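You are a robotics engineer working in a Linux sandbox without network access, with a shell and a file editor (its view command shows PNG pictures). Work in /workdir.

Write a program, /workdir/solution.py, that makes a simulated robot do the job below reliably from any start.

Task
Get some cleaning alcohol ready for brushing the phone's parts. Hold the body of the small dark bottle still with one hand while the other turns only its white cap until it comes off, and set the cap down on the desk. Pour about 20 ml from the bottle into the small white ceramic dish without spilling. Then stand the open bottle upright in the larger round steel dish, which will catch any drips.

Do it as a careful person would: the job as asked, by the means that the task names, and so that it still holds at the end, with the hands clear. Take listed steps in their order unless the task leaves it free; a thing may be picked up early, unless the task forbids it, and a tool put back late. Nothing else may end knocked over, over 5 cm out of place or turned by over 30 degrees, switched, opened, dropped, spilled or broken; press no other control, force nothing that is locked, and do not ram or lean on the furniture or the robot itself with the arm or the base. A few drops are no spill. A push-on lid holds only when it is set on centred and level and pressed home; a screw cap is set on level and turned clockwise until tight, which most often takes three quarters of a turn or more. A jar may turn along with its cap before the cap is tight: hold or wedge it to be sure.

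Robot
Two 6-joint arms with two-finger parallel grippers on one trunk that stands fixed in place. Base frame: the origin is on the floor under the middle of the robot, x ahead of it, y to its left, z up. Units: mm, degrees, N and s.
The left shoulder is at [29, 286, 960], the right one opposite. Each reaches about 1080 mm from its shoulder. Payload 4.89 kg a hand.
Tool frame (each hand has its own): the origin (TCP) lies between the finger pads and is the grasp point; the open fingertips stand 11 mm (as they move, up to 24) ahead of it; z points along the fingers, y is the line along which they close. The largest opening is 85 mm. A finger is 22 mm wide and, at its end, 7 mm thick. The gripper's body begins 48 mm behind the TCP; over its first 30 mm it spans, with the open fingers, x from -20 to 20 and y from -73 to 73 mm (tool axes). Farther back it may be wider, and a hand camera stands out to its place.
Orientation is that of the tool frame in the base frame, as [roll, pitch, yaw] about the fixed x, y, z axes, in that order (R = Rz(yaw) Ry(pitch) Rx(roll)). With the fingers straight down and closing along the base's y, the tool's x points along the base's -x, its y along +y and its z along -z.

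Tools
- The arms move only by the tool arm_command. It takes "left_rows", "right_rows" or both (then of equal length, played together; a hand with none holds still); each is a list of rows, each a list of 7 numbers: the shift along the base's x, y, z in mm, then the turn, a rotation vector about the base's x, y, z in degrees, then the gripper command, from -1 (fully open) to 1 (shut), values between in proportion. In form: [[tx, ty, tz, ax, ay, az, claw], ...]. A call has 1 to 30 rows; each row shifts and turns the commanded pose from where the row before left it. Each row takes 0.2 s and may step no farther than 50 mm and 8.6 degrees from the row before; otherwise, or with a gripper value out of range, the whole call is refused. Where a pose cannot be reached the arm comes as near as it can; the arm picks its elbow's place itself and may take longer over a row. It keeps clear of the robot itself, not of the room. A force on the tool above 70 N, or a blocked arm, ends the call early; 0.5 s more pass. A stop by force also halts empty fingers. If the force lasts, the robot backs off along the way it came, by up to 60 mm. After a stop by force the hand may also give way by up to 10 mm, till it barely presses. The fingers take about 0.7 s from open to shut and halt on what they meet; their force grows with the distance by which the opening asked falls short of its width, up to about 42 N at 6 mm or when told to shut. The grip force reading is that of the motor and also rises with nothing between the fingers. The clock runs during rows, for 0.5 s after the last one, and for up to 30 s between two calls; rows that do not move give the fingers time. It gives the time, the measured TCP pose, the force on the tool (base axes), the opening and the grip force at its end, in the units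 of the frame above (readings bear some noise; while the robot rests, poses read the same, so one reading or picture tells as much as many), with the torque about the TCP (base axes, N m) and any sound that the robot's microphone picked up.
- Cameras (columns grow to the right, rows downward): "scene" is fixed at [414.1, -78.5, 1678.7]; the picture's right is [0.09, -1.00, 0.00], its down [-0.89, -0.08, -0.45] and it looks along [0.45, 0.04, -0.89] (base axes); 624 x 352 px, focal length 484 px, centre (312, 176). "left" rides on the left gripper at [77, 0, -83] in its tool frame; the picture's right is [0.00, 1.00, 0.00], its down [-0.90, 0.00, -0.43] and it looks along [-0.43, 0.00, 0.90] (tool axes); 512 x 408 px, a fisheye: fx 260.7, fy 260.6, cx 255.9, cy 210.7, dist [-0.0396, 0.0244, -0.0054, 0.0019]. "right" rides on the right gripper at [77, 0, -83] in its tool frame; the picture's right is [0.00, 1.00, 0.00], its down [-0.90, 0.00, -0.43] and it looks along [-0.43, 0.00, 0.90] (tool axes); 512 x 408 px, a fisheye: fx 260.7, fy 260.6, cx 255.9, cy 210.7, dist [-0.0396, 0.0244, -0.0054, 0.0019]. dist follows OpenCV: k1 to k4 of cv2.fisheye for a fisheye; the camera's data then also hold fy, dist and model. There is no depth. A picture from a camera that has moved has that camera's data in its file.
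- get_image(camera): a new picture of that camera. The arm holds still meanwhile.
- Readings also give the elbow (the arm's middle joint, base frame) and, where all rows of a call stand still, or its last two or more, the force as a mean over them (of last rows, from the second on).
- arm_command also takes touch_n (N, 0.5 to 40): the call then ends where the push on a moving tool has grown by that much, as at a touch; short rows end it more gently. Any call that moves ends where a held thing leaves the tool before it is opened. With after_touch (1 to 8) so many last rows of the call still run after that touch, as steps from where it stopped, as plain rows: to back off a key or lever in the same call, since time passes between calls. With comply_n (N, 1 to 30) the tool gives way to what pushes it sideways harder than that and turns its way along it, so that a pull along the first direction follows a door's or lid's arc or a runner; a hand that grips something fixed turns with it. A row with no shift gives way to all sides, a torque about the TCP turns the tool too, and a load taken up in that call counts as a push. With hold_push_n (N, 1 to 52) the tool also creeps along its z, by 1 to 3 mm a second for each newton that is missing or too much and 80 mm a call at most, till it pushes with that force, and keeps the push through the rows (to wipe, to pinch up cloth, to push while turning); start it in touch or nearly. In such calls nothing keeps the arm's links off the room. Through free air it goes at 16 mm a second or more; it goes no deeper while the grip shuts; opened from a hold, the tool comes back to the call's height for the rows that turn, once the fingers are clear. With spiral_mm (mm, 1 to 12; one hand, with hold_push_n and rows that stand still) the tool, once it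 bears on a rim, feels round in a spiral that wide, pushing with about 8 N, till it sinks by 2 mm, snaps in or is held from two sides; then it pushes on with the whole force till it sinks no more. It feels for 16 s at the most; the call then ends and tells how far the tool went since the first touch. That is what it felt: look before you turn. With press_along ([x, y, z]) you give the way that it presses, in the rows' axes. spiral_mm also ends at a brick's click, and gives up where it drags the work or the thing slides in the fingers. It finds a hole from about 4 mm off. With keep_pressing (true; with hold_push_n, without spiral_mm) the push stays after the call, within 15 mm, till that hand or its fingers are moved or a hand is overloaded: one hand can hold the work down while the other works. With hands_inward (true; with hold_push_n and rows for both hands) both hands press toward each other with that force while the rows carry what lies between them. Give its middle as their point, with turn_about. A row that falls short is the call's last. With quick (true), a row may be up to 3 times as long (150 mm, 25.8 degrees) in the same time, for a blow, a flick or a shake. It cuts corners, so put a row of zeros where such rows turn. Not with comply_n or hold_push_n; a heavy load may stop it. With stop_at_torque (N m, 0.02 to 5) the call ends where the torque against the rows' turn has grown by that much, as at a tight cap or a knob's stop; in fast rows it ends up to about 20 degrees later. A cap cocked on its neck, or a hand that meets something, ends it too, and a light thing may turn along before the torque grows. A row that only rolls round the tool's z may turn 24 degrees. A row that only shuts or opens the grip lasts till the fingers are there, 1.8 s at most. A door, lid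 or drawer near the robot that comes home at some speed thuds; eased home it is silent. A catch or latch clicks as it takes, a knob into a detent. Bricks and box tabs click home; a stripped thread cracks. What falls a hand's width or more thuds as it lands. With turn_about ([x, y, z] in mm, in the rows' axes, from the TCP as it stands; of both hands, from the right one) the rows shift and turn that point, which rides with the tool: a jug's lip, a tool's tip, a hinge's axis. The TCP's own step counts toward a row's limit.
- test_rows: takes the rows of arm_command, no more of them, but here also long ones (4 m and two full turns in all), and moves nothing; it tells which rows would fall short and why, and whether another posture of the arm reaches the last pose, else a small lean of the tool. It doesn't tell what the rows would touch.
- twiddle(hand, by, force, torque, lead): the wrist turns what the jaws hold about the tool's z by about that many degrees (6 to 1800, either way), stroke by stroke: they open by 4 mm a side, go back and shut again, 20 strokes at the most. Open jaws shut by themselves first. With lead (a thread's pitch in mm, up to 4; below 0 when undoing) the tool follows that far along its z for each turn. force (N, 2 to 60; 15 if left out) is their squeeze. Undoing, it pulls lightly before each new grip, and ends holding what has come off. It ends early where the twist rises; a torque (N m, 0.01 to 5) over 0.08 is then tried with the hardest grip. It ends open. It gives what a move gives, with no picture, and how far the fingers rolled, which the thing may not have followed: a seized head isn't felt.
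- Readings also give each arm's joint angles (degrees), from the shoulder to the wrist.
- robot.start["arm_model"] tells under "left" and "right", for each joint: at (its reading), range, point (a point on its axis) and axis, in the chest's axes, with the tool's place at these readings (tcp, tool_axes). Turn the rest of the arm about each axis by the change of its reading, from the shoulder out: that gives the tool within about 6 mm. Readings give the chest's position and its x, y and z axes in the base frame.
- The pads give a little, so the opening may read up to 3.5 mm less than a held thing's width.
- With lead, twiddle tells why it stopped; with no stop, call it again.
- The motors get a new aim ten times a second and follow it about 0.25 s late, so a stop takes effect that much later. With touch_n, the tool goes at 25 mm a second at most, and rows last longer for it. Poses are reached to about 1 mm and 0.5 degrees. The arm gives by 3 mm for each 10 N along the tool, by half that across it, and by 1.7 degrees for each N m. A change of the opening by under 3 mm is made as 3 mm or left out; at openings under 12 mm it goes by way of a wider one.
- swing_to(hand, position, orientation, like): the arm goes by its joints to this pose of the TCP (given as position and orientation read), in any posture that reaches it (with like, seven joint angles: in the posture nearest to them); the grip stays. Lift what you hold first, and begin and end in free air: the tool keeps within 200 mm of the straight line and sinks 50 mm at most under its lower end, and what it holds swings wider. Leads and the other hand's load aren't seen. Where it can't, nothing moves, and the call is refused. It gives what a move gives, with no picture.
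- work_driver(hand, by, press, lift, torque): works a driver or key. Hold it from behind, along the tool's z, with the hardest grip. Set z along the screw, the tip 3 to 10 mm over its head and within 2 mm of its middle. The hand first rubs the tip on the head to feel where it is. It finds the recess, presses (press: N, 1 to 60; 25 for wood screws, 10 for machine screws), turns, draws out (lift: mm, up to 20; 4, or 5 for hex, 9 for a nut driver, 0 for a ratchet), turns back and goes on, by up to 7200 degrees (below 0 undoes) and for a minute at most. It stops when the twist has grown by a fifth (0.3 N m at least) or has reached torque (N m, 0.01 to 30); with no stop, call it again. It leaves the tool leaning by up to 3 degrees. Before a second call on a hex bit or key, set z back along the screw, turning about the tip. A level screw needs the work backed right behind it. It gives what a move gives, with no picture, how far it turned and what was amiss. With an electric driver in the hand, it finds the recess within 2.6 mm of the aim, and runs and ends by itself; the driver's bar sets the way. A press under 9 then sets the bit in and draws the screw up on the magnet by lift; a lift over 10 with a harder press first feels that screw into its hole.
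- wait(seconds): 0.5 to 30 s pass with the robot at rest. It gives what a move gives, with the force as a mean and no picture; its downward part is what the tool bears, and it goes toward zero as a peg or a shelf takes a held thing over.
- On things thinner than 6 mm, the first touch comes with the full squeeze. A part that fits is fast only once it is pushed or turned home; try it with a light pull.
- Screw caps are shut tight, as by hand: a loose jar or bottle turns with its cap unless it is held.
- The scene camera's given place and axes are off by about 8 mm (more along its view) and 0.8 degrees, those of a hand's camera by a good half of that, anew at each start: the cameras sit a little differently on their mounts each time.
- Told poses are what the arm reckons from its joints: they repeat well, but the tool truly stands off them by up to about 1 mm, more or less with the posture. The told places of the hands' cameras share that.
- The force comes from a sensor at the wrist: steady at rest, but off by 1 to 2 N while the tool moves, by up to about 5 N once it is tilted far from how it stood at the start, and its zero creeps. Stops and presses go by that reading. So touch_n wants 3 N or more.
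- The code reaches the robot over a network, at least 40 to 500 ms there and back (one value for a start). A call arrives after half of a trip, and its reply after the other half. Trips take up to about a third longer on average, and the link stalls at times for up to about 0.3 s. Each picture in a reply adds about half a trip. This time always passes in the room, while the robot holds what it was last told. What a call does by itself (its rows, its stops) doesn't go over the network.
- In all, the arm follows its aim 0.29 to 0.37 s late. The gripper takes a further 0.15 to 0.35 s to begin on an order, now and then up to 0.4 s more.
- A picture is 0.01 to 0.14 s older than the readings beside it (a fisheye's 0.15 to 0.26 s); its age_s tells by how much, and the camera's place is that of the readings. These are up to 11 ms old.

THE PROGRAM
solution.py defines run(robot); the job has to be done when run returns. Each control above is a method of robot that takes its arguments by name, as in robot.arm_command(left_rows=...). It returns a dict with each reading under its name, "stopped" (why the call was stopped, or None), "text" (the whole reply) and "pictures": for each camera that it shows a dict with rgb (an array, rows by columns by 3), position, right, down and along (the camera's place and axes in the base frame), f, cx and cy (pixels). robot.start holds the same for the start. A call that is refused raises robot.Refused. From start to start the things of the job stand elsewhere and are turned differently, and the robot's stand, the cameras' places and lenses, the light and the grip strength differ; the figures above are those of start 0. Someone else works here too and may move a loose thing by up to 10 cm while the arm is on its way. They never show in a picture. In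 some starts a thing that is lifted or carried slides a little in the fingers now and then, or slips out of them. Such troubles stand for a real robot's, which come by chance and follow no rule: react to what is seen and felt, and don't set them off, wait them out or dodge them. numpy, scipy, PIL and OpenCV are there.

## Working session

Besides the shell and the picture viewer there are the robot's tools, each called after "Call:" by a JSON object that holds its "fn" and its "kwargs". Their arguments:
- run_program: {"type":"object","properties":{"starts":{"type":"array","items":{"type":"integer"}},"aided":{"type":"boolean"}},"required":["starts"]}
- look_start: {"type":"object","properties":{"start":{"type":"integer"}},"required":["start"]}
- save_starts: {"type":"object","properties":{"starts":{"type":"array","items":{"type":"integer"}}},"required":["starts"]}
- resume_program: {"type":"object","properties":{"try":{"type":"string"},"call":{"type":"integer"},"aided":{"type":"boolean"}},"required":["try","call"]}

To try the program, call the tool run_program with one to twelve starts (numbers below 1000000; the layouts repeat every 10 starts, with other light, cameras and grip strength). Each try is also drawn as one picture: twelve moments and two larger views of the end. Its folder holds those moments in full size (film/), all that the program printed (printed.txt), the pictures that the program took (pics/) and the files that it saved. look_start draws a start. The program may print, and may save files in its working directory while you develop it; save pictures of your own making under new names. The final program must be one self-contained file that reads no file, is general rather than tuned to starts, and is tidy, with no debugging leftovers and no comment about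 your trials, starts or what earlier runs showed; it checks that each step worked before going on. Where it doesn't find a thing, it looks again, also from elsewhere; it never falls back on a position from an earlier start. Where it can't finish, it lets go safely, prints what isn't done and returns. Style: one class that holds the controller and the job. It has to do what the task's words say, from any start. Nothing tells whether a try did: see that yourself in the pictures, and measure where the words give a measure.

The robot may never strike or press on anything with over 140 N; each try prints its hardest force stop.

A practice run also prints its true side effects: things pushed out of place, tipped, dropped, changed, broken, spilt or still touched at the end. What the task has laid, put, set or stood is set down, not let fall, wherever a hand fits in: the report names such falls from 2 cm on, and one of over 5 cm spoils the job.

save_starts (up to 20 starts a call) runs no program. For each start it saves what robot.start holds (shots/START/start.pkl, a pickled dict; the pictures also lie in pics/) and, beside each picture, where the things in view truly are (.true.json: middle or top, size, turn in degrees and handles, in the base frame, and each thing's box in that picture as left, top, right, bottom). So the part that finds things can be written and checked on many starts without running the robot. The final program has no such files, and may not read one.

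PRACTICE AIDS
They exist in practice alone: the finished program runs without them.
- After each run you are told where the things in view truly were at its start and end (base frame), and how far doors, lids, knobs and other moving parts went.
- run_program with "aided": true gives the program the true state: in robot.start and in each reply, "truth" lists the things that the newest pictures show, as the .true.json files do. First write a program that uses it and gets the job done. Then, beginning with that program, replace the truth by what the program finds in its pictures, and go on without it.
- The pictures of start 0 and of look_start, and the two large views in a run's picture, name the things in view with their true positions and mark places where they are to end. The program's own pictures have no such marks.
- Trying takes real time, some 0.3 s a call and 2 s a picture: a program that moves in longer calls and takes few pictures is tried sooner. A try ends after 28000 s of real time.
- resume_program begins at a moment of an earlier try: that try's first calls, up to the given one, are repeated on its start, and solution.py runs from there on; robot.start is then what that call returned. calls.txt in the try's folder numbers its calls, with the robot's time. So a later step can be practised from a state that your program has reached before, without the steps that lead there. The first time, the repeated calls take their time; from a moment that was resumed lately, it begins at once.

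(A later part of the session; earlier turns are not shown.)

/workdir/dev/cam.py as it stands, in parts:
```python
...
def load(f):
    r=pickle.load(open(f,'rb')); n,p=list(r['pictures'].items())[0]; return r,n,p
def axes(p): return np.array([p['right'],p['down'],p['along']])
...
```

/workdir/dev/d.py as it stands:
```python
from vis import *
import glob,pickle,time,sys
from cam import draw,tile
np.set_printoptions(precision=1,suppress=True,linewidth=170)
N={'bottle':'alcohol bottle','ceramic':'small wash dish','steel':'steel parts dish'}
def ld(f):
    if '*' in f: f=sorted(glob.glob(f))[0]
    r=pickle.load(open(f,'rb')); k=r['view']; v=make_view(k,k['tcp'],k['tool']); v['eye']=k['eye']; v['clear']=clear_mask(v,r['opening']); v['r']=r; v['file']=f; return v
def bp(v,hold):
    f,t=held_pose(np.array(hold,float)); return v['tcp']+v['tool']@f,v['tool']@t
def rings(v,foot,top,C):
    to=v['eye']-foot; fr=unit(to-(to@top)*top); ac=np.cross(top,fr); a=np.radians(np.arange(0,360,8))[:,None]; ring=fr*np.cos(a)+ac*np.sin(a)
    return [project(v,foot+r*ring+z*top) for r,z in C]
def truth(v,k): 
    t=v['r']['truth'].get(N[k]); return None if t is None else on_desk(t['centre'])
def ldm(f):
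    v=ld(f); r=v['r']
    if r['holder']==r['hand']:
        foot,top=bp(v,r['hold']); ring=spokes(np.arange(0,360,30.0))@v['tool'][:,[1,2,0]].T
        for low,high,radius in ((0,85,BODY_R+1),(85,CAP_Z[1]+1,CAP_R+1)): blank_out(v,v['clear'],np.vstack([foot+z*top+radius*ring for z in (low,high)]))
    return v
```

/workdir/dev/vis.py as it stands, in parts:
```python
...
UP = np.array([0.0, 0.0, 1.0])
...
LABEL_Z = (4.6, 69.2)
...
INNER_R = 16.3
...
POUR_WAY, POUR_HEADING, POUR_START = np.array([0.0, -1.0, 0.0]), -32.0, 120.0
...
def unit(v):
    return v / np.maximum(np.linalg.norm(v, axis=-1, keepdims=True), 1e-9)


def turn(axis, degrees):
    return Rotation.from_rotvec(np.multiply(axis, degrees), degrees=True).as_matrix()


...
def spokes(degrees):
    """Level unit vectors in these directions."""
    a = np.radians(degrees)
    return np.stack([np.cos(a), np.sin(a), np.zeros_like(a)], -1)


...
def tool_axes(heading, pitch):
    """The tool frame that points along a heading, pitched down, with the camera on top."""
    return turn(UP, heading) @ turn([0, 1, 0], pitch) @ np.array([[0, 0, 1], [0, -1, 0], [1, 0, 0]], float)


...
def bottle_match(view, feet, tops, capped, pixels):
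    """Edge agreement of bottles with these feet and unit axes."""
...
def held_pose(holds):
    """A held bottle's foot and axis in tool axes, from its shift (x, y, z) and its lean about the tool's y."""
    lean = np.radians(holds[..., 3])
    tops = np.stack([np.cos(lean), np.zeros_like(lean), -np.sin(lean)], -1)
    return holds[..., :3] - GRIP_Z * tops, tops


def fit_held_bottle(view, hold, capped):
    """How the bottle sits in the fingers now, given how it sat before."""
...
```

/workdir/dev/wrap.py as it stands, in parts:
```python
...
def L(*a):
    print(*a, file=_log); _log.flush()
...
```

View /workdir/m.png

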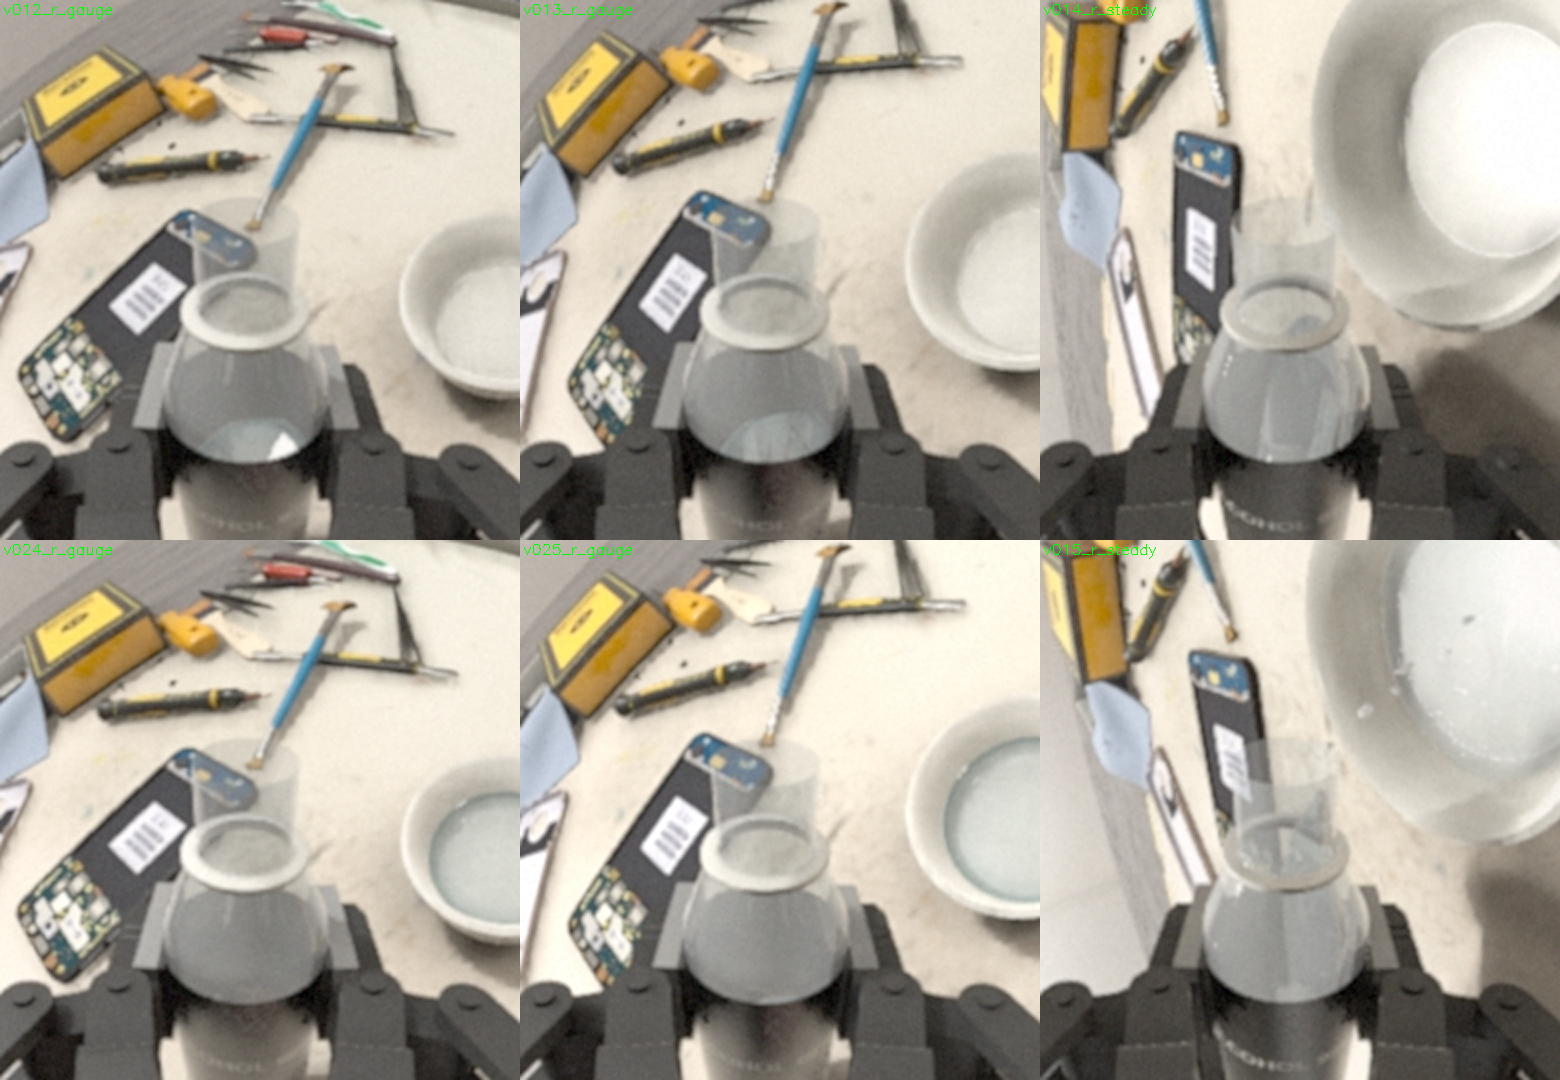

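```bash
cd /workdir/runs; for d in 01[0-5]_*; do [ -f $d/log.txt ] && echo "$d $(grep -E 'lower/lay_cap' $d/log.txt | head -1 | sed -E 's/.*arm_c l \[([^]]*)\] \[([^]]*)\].* o ([0-9.]+) .*/\1 | \2 | o \3/') | mount $(grep -E 'look v... right gauge' $d/log.txt | head -1 | sed 's/.*mount//') slides: $(grep -c 'RuntimeError: the bottle has slid' $d/log.txt)"; done
```

```text
010_start30 795.4  62.1 775.1 | 179.7   0.1 150.3 | o 23.8 | mount  slides: 3
011_start30 783.7  59.9 774.1 | 179.9  -0.2 150.3 | o 23.1 | mount  slides: 0
011_start35 729.5 113.9 774.  | -180.     0.   150.2 | o 23.2 | mount  slides: 0
011_start37  | mount  slides: 0
012_start40 781.7  56.5 775.2 | -179.9    0.   150.1 | o 23.6 | mount  [-0.5 -3.  -1.5] slides: 0
012_start41 825.1  21.6 774.6 | -180.    -0.2  150.3 | o 23.4 | mount  [0.4 6.2 0.1] slides: 0
012_start42 778.6  99.5 774.8 | 179.9  -0.1 150.3 | o 23.1 | mount  [ 4.4  4.  -7. ] slides: 0
012_start43 827.9 185.3 774.9 | 180.    0.  150.1 | o 23.2 | mount  [-2.7 -0.9  0.8] slides: 0
012_start47 851.1 180.8 775.9 | -179.8    0.1  150.1 | o 23.5 | mount  [0.  1.3 3.4] slides: 0
012_start48 780.2  89.6 774.3 | -179.8    0.   150.2 | o 23.0 | mount  [ 4.3  0.3 -1.6] slides: 1
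013_start44 779.4  69.5 774.1 | 179.9  -0.1 150.2 | o 23.3 | mount  [0.7 1.  2. ] slides: 0
013_start45 741.6 110.8 774.  | -179.8    0.1  150.1 | o 23.0 | mount  [ 0.8  3.3 -3.5] slides: 0
013_start46 768.8  48.7 773.9 | 180.   -0.1 150.3 | o 23.2 | mount  [0.8 0.2 2.4] slides: 1
013_start49  | mount  [-2.   1.  -3.6] slides: 0
013_start51 828.1  17.  775.5 | 179.9  -0.2 150.2 | o 23.7 | mount  [-0.2  1.6  5. ] slides: 0
014_start50 778.5  54.5 774.3 | -180.    -0.1  150.1 | o 23.6 | mount  [-4.5  1.2  5.8] slides: 0
014_start52 777.9  98.9 774.8 | -179.8    0.   150.1 | o 23.3 | mount  [ 0.7  0.2 -6.7] slides: 0
014_start53 827.2 185.4 774.3 | 180.   -0.1 150.2 | o 23.6 | mount  [-4.1 -6.3  1.8] slides: 0
014_start54 778.6  71.2 773.8 | 179.8   0.  150.1 | o 23.2 | mount  [-3.6 -2.5 -2. ] slides: 0
014_start55 733.6 108.7 774.4 | -179.8   -0.1  150.2 | o 23.1 | mount  [0.7 0.4 0.7] slides: 0
014_start56 764.3  43.9 775.  | 179.9  -0.1 150.1 | o 23.6 | mount  [-5.4  1.1  0. ] slides: 2
014_start57 850.  181.6 774.2 | -180.     0.1  150.2 | o 23.5 | mount  [ 3.1  1.6 -3.9] slides: 0
014_start58 779.2  90.9 773.  | -179.9    0.1  150.3 | o 23.2 | mount  [ 10.6  -3.  -12.9] slides: 0
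014_start59 834.7  31.9 774.4 | 179.8   0.3 150.  | o 23.7 | mount  [-0.9 -5.6  3.1] slides: 0
014_start61 826.4  18.1 774.4 | 179.8  -0.3 150.2 | o 23.4 | mount  [-5.3  1.3  8.5] slides: 0
015_start60 780.8  55.7 775.4 | 180.   -0.3 150.3 | o 23.6 | mount  [ 2.8  0.5 -5.3] slides: 0
015_start62 775.6  95.5 774.2 | 179.9  -0.1 150.2 | o 23.1 | mount  [-1.1  1.3  7.8] slides: 0
015_start63 828.5 183.5 775.1 | 179.9   0.  150.1 | o 23.2 | mount  [-0.3 -0.5 -4.1] slides: 0
015_start64 778.3  67.9 775.3 | 179.8   0.1 150.2 | o 23.1 | mount  [-5.3  1.   1.7] slides: 0
015_start65 740.9 108.2 774.7 | 179.8   0.  150.2 | o 23.2 | mount  [ 1.8  5.2 -2.6] slides: 0
015_start66 774.   46.8 775.3 | -179.9    0.1  150.2 | o 23.5 | mount  [ 0.3  1.6 -7.5] slides: 0
015_start67 852.4 181.5 774.2 | -179.8   -0.1  -40.2 | o 23.6 | mount  [-0.2 -0.9 -4.7] slides: 0
015_start68 783.7 406.5 774.1 | -179.9    0.1  150.3 | o 23.2 | mount  [  0.7   0.8 -12.2] slides: 1
015_start69  | mount  [ 0.9  2.  -0.2] slides: 0
015_start70 785.8  60.6 775.  | 180.   -0.2 150.1 | o 23.6 | mount  [-2.   4.8 -2.9] slides: 0
015_start71 827.   25.  774.7 | -180.     0.2  150.4 | o 23.7 | mount  [-3.2  7.7  1.3] slides: 0
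015_start72 775.3  97.9 774.8 | 179.9  -0.1 150.2 | o 23.2 | mount  [ 2.2  1.  -2.2] slides: 0
```

```bash
cd /workdir/runs; grep -A14 'twidd' 013_start49/log.txt | cut -c1-200 | head -30; grep -h -i -E 'thud|sound' 01*/log.txt | cut -c1-200 | head; sed -n 28,42p 015_start69/calls.txt | cut -c1-200; ls 015_start69/film
```

```text
#29 t64 open_bottle/attempt twidd l [836.6  32.4 896.6] [-178.6   -3.4  -50. ] F [-0.2 -0.2 -0.5] o 23.6 31.9 q [ 17  57   0  42 103  89 148] it has come off its thread and is still held 
      TEXT fingers rolled: -340.0 strokes: 3 stopped: it has come off its thread and is still held
#30 t66 move/unscrew arm_c l [834.2  33.3 931.7] [-178.6   -3.4  -50. ] F [-0.1  0.1 -0.4] o 23.6 32.1 q [ 18  55   0  40  99  89 148]  
#31 t67 move/lay_cap arm_c l [834.1  33.4 974.5] [-178.6   -3.4  -50. ] F [-0.1 -0.1 -0.7] o 23.6 32.2 q [ 18  55   0  34  93  89 148]  
#32 t70 move/carry arm_c r [804.8 -48.9 822.4] [177.7 -79.9  28.7] F [ 1.1  3.  -0.1] o 34.0 32.1 q [ 14  49   0  86  35 -77  -3]  
 look v008 right carry mount [-2.   1.  -3.6]
   held [-0.8 -0.1 -1.9 11. ] 0.68 tilt 1.0 err [-0.1  0.5 -0.6] true tilt 1
   fit ceramic [ 783.8 -223. ] 0.04 err [ 5.8 -8. ]
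   locate ceramic 1 [ 885.9 -243.8] 0.24 err [107.9 -28.8]
   fit steel [818.  232.6] 0.67 err [ 1.  -1.4]
#35 t73 move/carry arm_c r [779.7 -95.2 823.5] [177.8 -79.9  26.1] F [ 1.8  2.8 -0.8] o 34.0 31.4 q [ 10  45   0  95  39 -77  -3]  
 look v009 right carry mount [-2.   1.  -3.6]
   held [-1.  -0.3 -1.9 11.2] 0.70 tilt 1.1 err [-0.2  0.4 -0.6] true tilt 1
   fit ceramic [ 778.  -215.9] 0.32 err [ 0.  -0.9]
   fit steel [817.5 231.9] 0.60 err [ 0.5 -2.1]
      TEXT left joints allow a turn about the tool's z of: [290.0, -50.0] heard: thud stopped in row 6 (left hand): the held thing left the tool; the commanded pose is now the measured one
28 42.7 s arm_command
29 66.2 s twiddle
30 68.2 s arm_command
31 69.2 s arm_command
32 71.6 s arm_command
33 72.8 s wait
34 73.0 s get_image
35 75.3 s arm_command
36 76.5 s wait
37 76.7 s get_image
38 78.7 s arm_command
39 79.7 s arm_command
40 81.7 s arm_command
41 86.7 s arm_command
42 88.0 s arm_command
00_0s.png
01_14s.png
02_34s.png
03_66s.png
04_82s.png
05_92s.png
06_111s.png
07_124s.png
08_149s.png
09_168s.png
10_200s.png
11_218s.png
```

```bash
cd /workdir/runs; ls 013_start49 015_start69/pics | head -70 | tr '\n' ' '; python3 - <<'E'
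import pickle,glob,cv2,numpy as np
for f in sorted(glob.glob('013_start49/v*.pkl'))[9:14]:
    r=pickle.load(open(f,'rb')); print(f, r['truth'].get('bottle cap'))
a=cv2.imread('015_start69/film.png'); print(a.shape)
E
```

```text
013_start49: calls.txt film film.png log.txt pics printed.txt solution.py v001_r_attempt.pkl v002_r_attempt.pkl v003_r_take_bottle.pkl v004_r_take_bottle.pkl v005_r_take_bottle.pkl v006_r_grasp.pkl v007_r_unscrew.pkl v008_r_carry.pkl v009_r_carry.pkl v010_r_put_bottle_aside.pkl v011_r_stand_bottle.pkl v012_r_take_bottle.pkl v013_r_take_bottle.pkl v014_r_take_bottle.pkl v015_r_grasp.pkl v016_r_carry.pkl v017_r_gauge.pkl v018_r_gauge.pkl v019_r_steady.pkl v020_r_steady.pkl v021_r_steady.pkl v022_r_steady.pkl v023_r_steady.pkl v024_r_steady.pkl v025_r_steady.pkl v026_r_gauge.pkl v027_r_gauge.pkl v028_r_steady.pkl v029_r_gauge.pkl v030_r_gauge.pkl v031_r_steady.pkl v032_r_gauge.pkl v033_r_gauge.pkl v034_r_steady.pkl v035_r_gauge.pkl v036_r_gauge.pkl v037_r_put_bottle_aside.pkl v038_r_stand_bottle.pkl v039_r_take_bottle.pkl v040_r_take_bottle.pkl v041_r_take_bottle.pkl v042_r_grasp.pkl v043_r_carry.pkl v044_r_gauge.pkl v045_r_gauge.pkl v046_r_put_bottle_aside.pkl v047_r_stand_bottle.pkl v048_r_take_bottle.pkl v049_r_take_bottle.pkl v050_r_take_bottle.pkl v051_r_grasp.pkl v052_r_carry.pkl v053_r_gauge.pkl v054_r_gauge.pkl v055_r_put_bottle_aside.pkl v056_r_stand_bottle.pkl v057_r_take_bottle.pkl v058_r_take_bottle.pkl v059_r_take_bottle.pkl v060_r_grasp.pkl v061_r_carry.pkl v062_r_gauge.pkl 013_start49/v010_r_put_bottle_aside.pkl {'name': 'bottle cap', 'centre': [793.0, 139.0, 759.0], 'size': [24.0, 24.0, 18.0], 'yaw': 138.0, 'tilt': 180, 'foot_top_z': [750.0, 768.0]}
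013_start49/v011_r_stand_bottle.pkl {'name': 'bottle cap', 'centre': [793.0, 139.0, 759.0], 'size': [24.0, 24.0, 18.0], 'yaw': 138.0, 'tilt': 180, 'foot_top_z': [750.0, 768.0]}
013_start49/v012_r_take_bottle.pkl {'name': 'bottle cap', 'centre': [793.0, 139.0, 759.0], 'size': [24.0, 24.0, 18.0], 'yaw': 138.0, 'tilt': 180, 'foot_top_z': [750.0, 768.0]}
013_start49/v013_r_take_bottle.pkl {'name': 'bottle cap', 'centre': [793.0, 139.0, 759.0], 'size': [24.0, 24.0, 18.0], 'yaw': 138.0, 'tilt': 180, 'foot_top_z': [750.0, 768.0]}
013_start49/v014_r_take_bottle.pkl {'name': 'bottle cap', 'centre': [793.0, 139.0, 759.0], 'size': [24.0, 24.0, 18.0], 'yaw': 138.0, 'tilt': 180, 'foot_top_z': [750.0, 768.0]}
(1000, 1280, 3)
```

View /workdir/runs/015_start69/film.png

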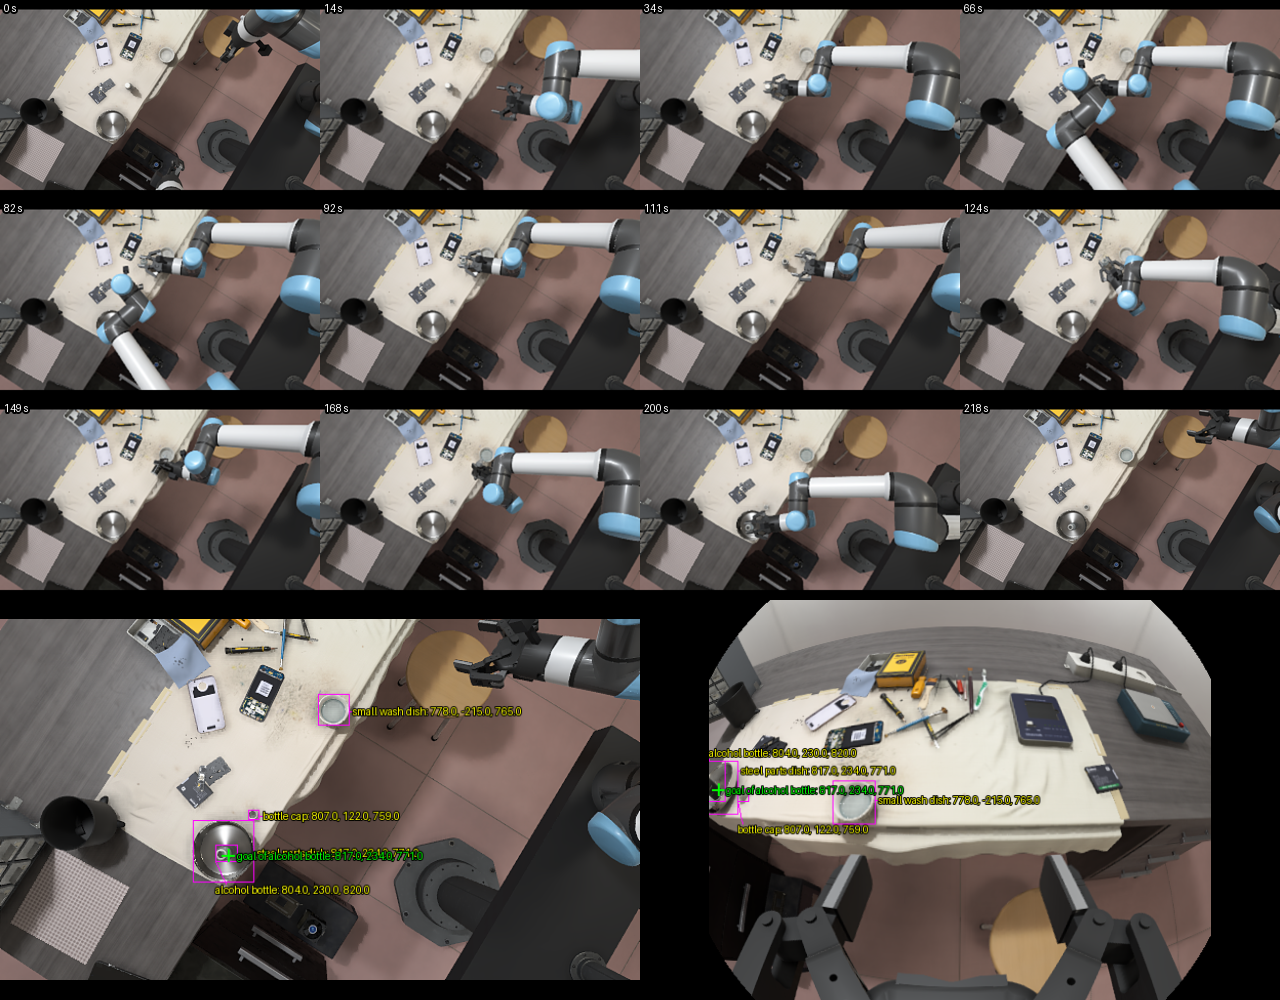

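```bash
cd /workdir/dev; cat > t19.py <<'E'
from d import *
from multiprocessing import Pool
def one(f):
    v=ld(f); r=v['r']
    if r['holder']!=r['hand'] or r['hold'] is None: return None
    hold=np.array(r['hold'],float)
    def raw(holds,pixels=1.3):
        feet,tops=held_pose(holds)
        return bottle_match(v,v['tcp']+feet@v['tool'].T,tops@v['tool'].T,r['capped'],pixels)
    fit,q=fit_held_bottle(v,hold,r['capped'])
    t=r['truth'].get('alcohol bottle'); e=None
    foot,top=bp(v,fit)
    if t: e=foot+56.5*top-np.array(t['centre'])
    return dict(f=f,hold=hold,fit=fit,q=q,q0=float(raw(hold[None])[0]),q1=float(raw(fit[None])[0]),e=e,tilt=np.degrees(np.arccos(min(1,bp(v,hold)[1][2]))),tt=t and t.get('tilt'),ft=np.degrees(np.arccos(min(1,top[2]))))
if __name__=='__main__':
    fs=sorted(glob.glob('/workdir/runs/01[2-5]_*/v*.pkl'))
    R=[x for x in Pool(2).map(one,fs,20) if x]; pickle.dump(R,open('t19.pkl','wb')); print(len(R))
E
time python3 t19.py; cat > t20.py <<'E'
from d import *
R=pickle.load(open('t19.pkl','rb'))
for name,sel in (('upright',lambda r:r['tilt']<15),('gauge',lambda r:15<=r['tilt']<60),('pour',lambda r:r['tilt']>=60)):
    S=[r for r in R if sel(r)]; q=np.array([r['q1'] for r in S]); print(name,len(S),'q pct',np.round(np.percentile(q,[0,2,10,50,90]),2).tolist())
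    d=np.array([r['fit']-r['hold'] for r in S]); print('  |d| 50/90/98',np.percentile(np.abs(d),[50,90,98],axis=0).tolist())
    for r in S:
        d=r['fit']-r['hold']
        if np.any(np.abs(d)>[3,3,3,(1.5 if name=='pour' else 3)]): print('   ',r['f'][14:],d,f"q0 {r['q0']:.2f} q1 {r['q1']:.2f}",r['e'],r['tt'],f"{r['ft']:.1f}")
E
python3 t20.py
```

```text
1131
upright 598 q pct [0.46, 0.57, 0.65, 0.72, 0.78]
  |d| 50/90/98 [[0.175, 0.2, 0.22499999999999998, 0.25], [0.7, 0.6, 0.8900000000000036, 0.75], [2.3854999999999906, 0.9000000000000001, 2.101499999999999, 1.2649999999999864]]
    012_start42/v031_r_carry.pkl [-2.7  0.2 -3.7  2.5] q0 0.03 q1 0.74 [-0.3 -0.9 -0.2] 2 2.5
    012_start43/v042_r_carry.pkl [-6.7 -0.1 -3.4 -0.2] q0 0.10 q1 0.76 [ 0.3  0.4 -0.9] 1 0.4
    012_start47/v070_l_put_bottle_aside.pkl [ 3.3 -0.6 -1.4 -1. ] q0 0.04 q1 0.71 [ 0.6  0.9 -0.1] 2 1.4
    012_start48/v008_r_carry.pkl [-8.2 -0.1  1.   0.5] q0 0.13 q1 0.68 [ 0.4  1.2 -1. ] 1 0.7
    013_start46/v074_r_carry.pkl [-2.6  0.5 -3.8  1.2] q0 0.12 q1 0.62 [ 0.3 -0.4 -0.2] 1 1.1
    013_start46/v086_r_put_bottle_aside.pkl [-2.8  1.1 -3.3  1.5] q0 -0.10 q1 0.60 [ 0.   0.4 -0.2] 1 1.4
    013_start49/v016_r_carry.pkl [-5.2  0.5  1.9 -0.2] q0 0.09 q1 0.78 [-0.1 -0.3 -0.7] 1 0.3
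    014_start56/v008_r_carry.pkl [-13.9  -0.4   1.2   1.8] q0 0.08 q1 0.70 [-0.3  1.1 -0.1] 1 1.7
    014_start58/v030_l_carry.pkl [-3.6  0.5  0.1  0.8] q0 0.04 q1 0.73 [ 0.2  0.6 -1.1] 1 0.6
    014_start59/v008_r_carry.pkl [-6.  -0.3  1.   0.5] q0 0.10 q1 0.65 [ 0.5 -0.2 -0.6] 0 0.6
    015_start68/v016_r_put_bottle_aside.pkl [-3.1  0.5 -1.3 -9.5] q0 0.20 q1 0.66 None None 9.1
    015_start68/v033_l_carry.pkl [-1.9 -0.2 -4.   2. ] q0 0.08 q1 0.73 None None 2.1
    015_start69/v007_r_unscrew.pkl [-7.5  0.5  1.3  0. ] q0 0.16 q1 0.54 None None 3.7
gauge 231 q pct [0.44, 0.51, 0.54, 0.61, 0.68]
  |d| 50/90/98 [[0.17500000000000004, 0.19999999999999996, 0.17500000000000004, 0.0], [0.525, 0.6000000000000001, 0.7, 0.25], [1.2500000000000013, 0.9400000000000006, 1.5950000000000002, 2.0]]
    013_start45/v027_r_gauge.pkl [ 0.5  0.2 -3.8  1.5] q0 -0.10 q1 0.68 [ 0.4  0.5 -0.3] 24 24.1
    013_start46/v034_r_gauge.pkl [-0.6  0.1 -1.2  3.2] q0 0.04 q1 0.44 [0.6 0.  0. ] 39 38.3
    014_start56/v014_r_gauge.pkl [-10.8   0.2   4.    6.8] q0 0.07 q1 0.63 [-0.3  0.9  0.7] 22 22.5
pour 302 q pct [0.34, 0.41, 0.43, 0.49, 0.55]
  |d| 50/90/98 [[1.1102230246251565e-16, 0.09999999999999998, 0.09999999999999942, 0.0], [0.5249999999999999, 0.4, 0.5249999999999999, 0.25], [0.875, 0.8, 0.875, 0.5]]
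    012_start48/v031_r_steady.pkl [-1.  -0.5 -3.   4. ] q0 0.08 q1 0.52 [ 0.8 -0.1 -0.4] 83 82.4
    013_start46/v032_r_steady.pkl [-0.4  0.1 -3.5  4. ] q0 0.15 q1 0.48 [-0.3 -0.3  0.9] 84 83.9
    015_start68/v015_r_steady.pkl [ 2.5  0.6  2.3 10.2] q0 0.23 q1 0.34 None None 87.1
real	2m0.507s
user	3m37.526s
sys	0m21.130s
```

```bash
cd /workdir/dev; cat > t21.py <<'E'
from d import *
v=ld('/workdir/runs/015_start68/v025*'); hold=np.array([-0.9,-0.4,-0.1,10.5])
eye_t=(v['eye']-v['tcp'])@v['tool']; print(eye_t)
def seen(eye_t,tilt,way,hold=hold):
    tipped=turn(np.cross(UP,way),tilt); axes=tipped@tool_axes(POUR_HEADING,hold[3]); f,t=held_pose(hold)
    foot,top,eye=axes@f,axes@t,axes@eye_t
    away=foot-eye; far=unit(away-(away@top)*top); a=np.radians(np.linspace(-60,60,41))[:,None]
    wall=INNER_R*(far*np.cos(a)+np.cross(top,far)*np.sin(a)); L=np.array([8,10,12,14,16,20,24,30,40,48.])
    h=L[:,None]-wall[:,2]/top[2]; p=foot+wall+h[...,None]*top; s=eye-p
    c=wall+s*((LABEL_Z[1]-h)/(s@top))[...,None]; c-=(c@top)[...,None]*top
    return ((np.linalg.norm(c,axis=-1)<INNER_R-1)&(h>4)&(h<60)).sum(1)
for name,e in (('nominal',np.array([77,0,-83.])),('68',eye_t),('worse',np.array([70,0,-98.]))):
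    print(name)
    for way,wn in ((POUR_WAY,'pourway'),(spokes(POUR_HEADING),'ahead')):
        for tilt in (25,40,48,55,62): print('  ',wn,tilt,seen(e,tilt,way))
E
python3 t21.py; grep -h LEVEL /workdir/runs/01[45]_*/log.txt | awk '{printf "%s %s %s | ", $2,$3,$8; if (NR%4==0) print ""}'
```

```text
[ 78.    1.2 -94.8]
nominal
   pourway 25 [ 0  0  0  0  3 16 23 30 38 41]
   pourway 40 [ 0  0  4 12 16 22 27 33 37 29]
   pourway 48 [ 0  9 14 18 20 26 30 33 37 23]
   pourway 55 [13 16 20 22 24 28 30 32 25 18]
   pourway 62 [21 23 25 26 27 29 30 27 19 15]
   ahead 25 [ 0  0  0  9 14 21 27 33 41 41]
   ahead 40 [ 9 13 17 19 23 27 31 37 41 22]
   ahead 48 [17 19 23 25 27 31 33 39 41  8]
   ahead 55 [23 25 27 29 29 33 36 40 20  2]
   ahead 62 [27 29 31 33 33 37 39 33  8  0]
68
   pourway 25 [ 0  0  0  0  0  0  8 23 35 40]
   pourway 40 [ 0  0  0  0  0  9 19 27 35 28]
   pourway 48 [ 0  0  0  0  4 16 23 29 34 21]
   pourway 55 [ 0  0  4 12 16 22 26 30 23 17]
   pourway 62 [11 15 18 21 23 25 27 25 16 13]
   ahead 25 [ 0  0  0  0  0  3 17 27 37 41]
   ahead 40 [ 0  0  0  3 11 19 25 31 41 22]
   ahead 48 [ 0  5 12 15 19 24 29 34 41  9]
   ahead 55 [13 17 19 22 24 28 32 37 21  1]
   ahead 62 [22 24 26 28 29 33 35 31  8  0]
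worse
   pourway 25 [ 0  0  0  0  0  0  0  8 30 37]
   pourway 40 [ 0  0  0  0  0  0  0 20 32 25]
   pourway 48 [ 0  0  0  0  0  0 13 24 32 19]
   pourway 55 [ 0  0  0  0  0 13 21 27 21 14]
   pourway 62 [ 0  0  8 12 16 22 24 22 14 12]
   ahead 25 [ 0  0  0  0  0  0  0 17 33 41]
   ahead 40 [ 0  0  0  0  0  0 16 25 37 22]
   ahead 48 [ 0  0  0  0  5 17 23 29 39  8]
   ahead 55 [ 0  0  9 13 17 23 27 33 20  2]
   ahead 62 [15 19 21 23 25 29 33 29  8  0]
43.4 0.051 24.8 | 43.4 0.041 40.0 | 18.8 0.066 25.2 | 19.0 0.062 39.8 | 
44.8 0.054 24.7 | 44.4 0.039 39.6 | 20.8 0.070 25.2 | 19.6 0.057 39.9 | 
42.0 0.050 24.9 | 41.8 0.031 39.6 | 17.8 0.075 24.8 | 18.4 0.049 39.9 | 
47.6 0.050 24.9 | 47.2 0.034 40.2 | 25.6 0.055 24.9 | 25.2 0.056 40.2 | 
41.8 0.055 24.5 | 41.6 0.045 40.0 | 17.4 0.070 24.9 | 17.6 0.060 39.7 | 
46.0 0.050 25.1 | 45.8 0.038 40.3 | 23.4 0.058 23.9 | 23.2 0.056 40.0 | 
40.0 0.052 24.9 | 39.8 0.043 39.8 | 17.4 0.017 24.8 | 14.6 0.054 40.2 | 
45.6 0.047 24.9 | 45.2 0.039 39.7 | 24.8 0.062 25.0 | 24.4 0.053 39.9 | 
21.0 0.052 24.4 | 20.6 0.053 39.8 | 39.8 0.055 25.0 | 39.6 0.045 39.9 | 
15.8 0.063 24.7 | 15.8 0.049 40.1 | 46.8 0.051 25.5 | 46.6 0.040 40.1 | 
23.8 0.062 25.2 | 23.8 0.054 40.1 | 40.4 0.049 24.6 | 40.4 0.041 39.9 | 
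16.4 0.036 25.2 | 15.0 0.043 39.8 | 44.8 0.049 24.6 | 44.8 0.043 39.4 | 
21.6 0.059 25.2 | 22.4 0.045 40.3 | 41.4 0.056 25.4 | 41.0 0.041 40.3 | 
17.4 0.023 25.2 | 15.4 0.056 40.3 | 46.0 0.046 24.6 | 45.6 0.037 39.4 | 
23.2 0.049 24.6 | 23.0 0.056 39.3 | 42.0 0.050 24.8 | 41.6 0.043 39.8 | 
18.6 0.032 24.4 | 16.0 0.047 39.9 | 46.4 0.045 24.9 | 45.8 0.037 39.8 | 
21.0 0.052 25.1 | 20.2 0.056 40.1 | 46.6 0.048 25.1 | 46.0 0.039 40.3 | 
23.2 0.053 25.5 | 22.8 0.058 40.4 | 39.4 0.053 25.6 | 39.2 0.035 40.4 | 
60.2 0.004 25.7 | 19.6 0.018 40.1 | 47.2 0.051 24.9 | 46.8 0.044 39.9 | 
22.8 0.063 25.0 | 22.6 0.053 40.1 | 47.4 0.058 24.7 | 47.0 0.043 39.7 | 
22.8 0.076 24.7 | 23.0 0.065 39.4 | 44.2 0.061 25.4 | 43.8 0.048 40.4 | 
19.4 0.068 25.6 | 18.4 0.060 40.3 | 44.4 0.050 25.1 | 44.0 0.040 39.8 | 
21.4 0.052 25.2 | 20.8 0.058 40.1 | 
```

```bash
cd /workdir/dev; cat > t22.py <<'E'
from d import *
R=pickle.load(open('t19.pkl','rb')); out={True:[],False:[]}
for r in R:
    if r['tilt']>15: continue
    v=ld(r['f']); foot,top=bp(v,r['fit']); c=v['r']['capped']
    a,b=[float(bottle_match(v,foot[None],top[None],k,1.3)[0]) for k in (True,False)]
    out[c].append((a-b,r['f'][14:]))
for c in out:
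    o=sorted(out[c]); print(c,len(o),np.round(np.percentile([x for x,_ in o],[0,2,10,50,90,98,100]),2).tolist(), [(round(x,2),f) for x,f in (o[:3] if c else o[-3:])])
E
python3 t22.py
```

```text
True 82 [0.37, 0.38, 0.4, 0.49, 0.55, 0.59, 0.6] [(0.37, '015_start62/v007_r_unscrew.pkl'), (0.37, '013_start46/v008_r_grasp.pkl'), (0.38, '015_start65/v007_r_unscrew.pkl')]
False 516 [-0.48, -0.43, -0.39, -0.34, -0.28, -0.23, -0.17] [(-0.21, '014_start57/v035_l_grasp.pkl'), (-0.19, '012_start47/v017_r_carry.pkl'), (-0.17, '014_start54/v008_r_carry.pkl')]
```

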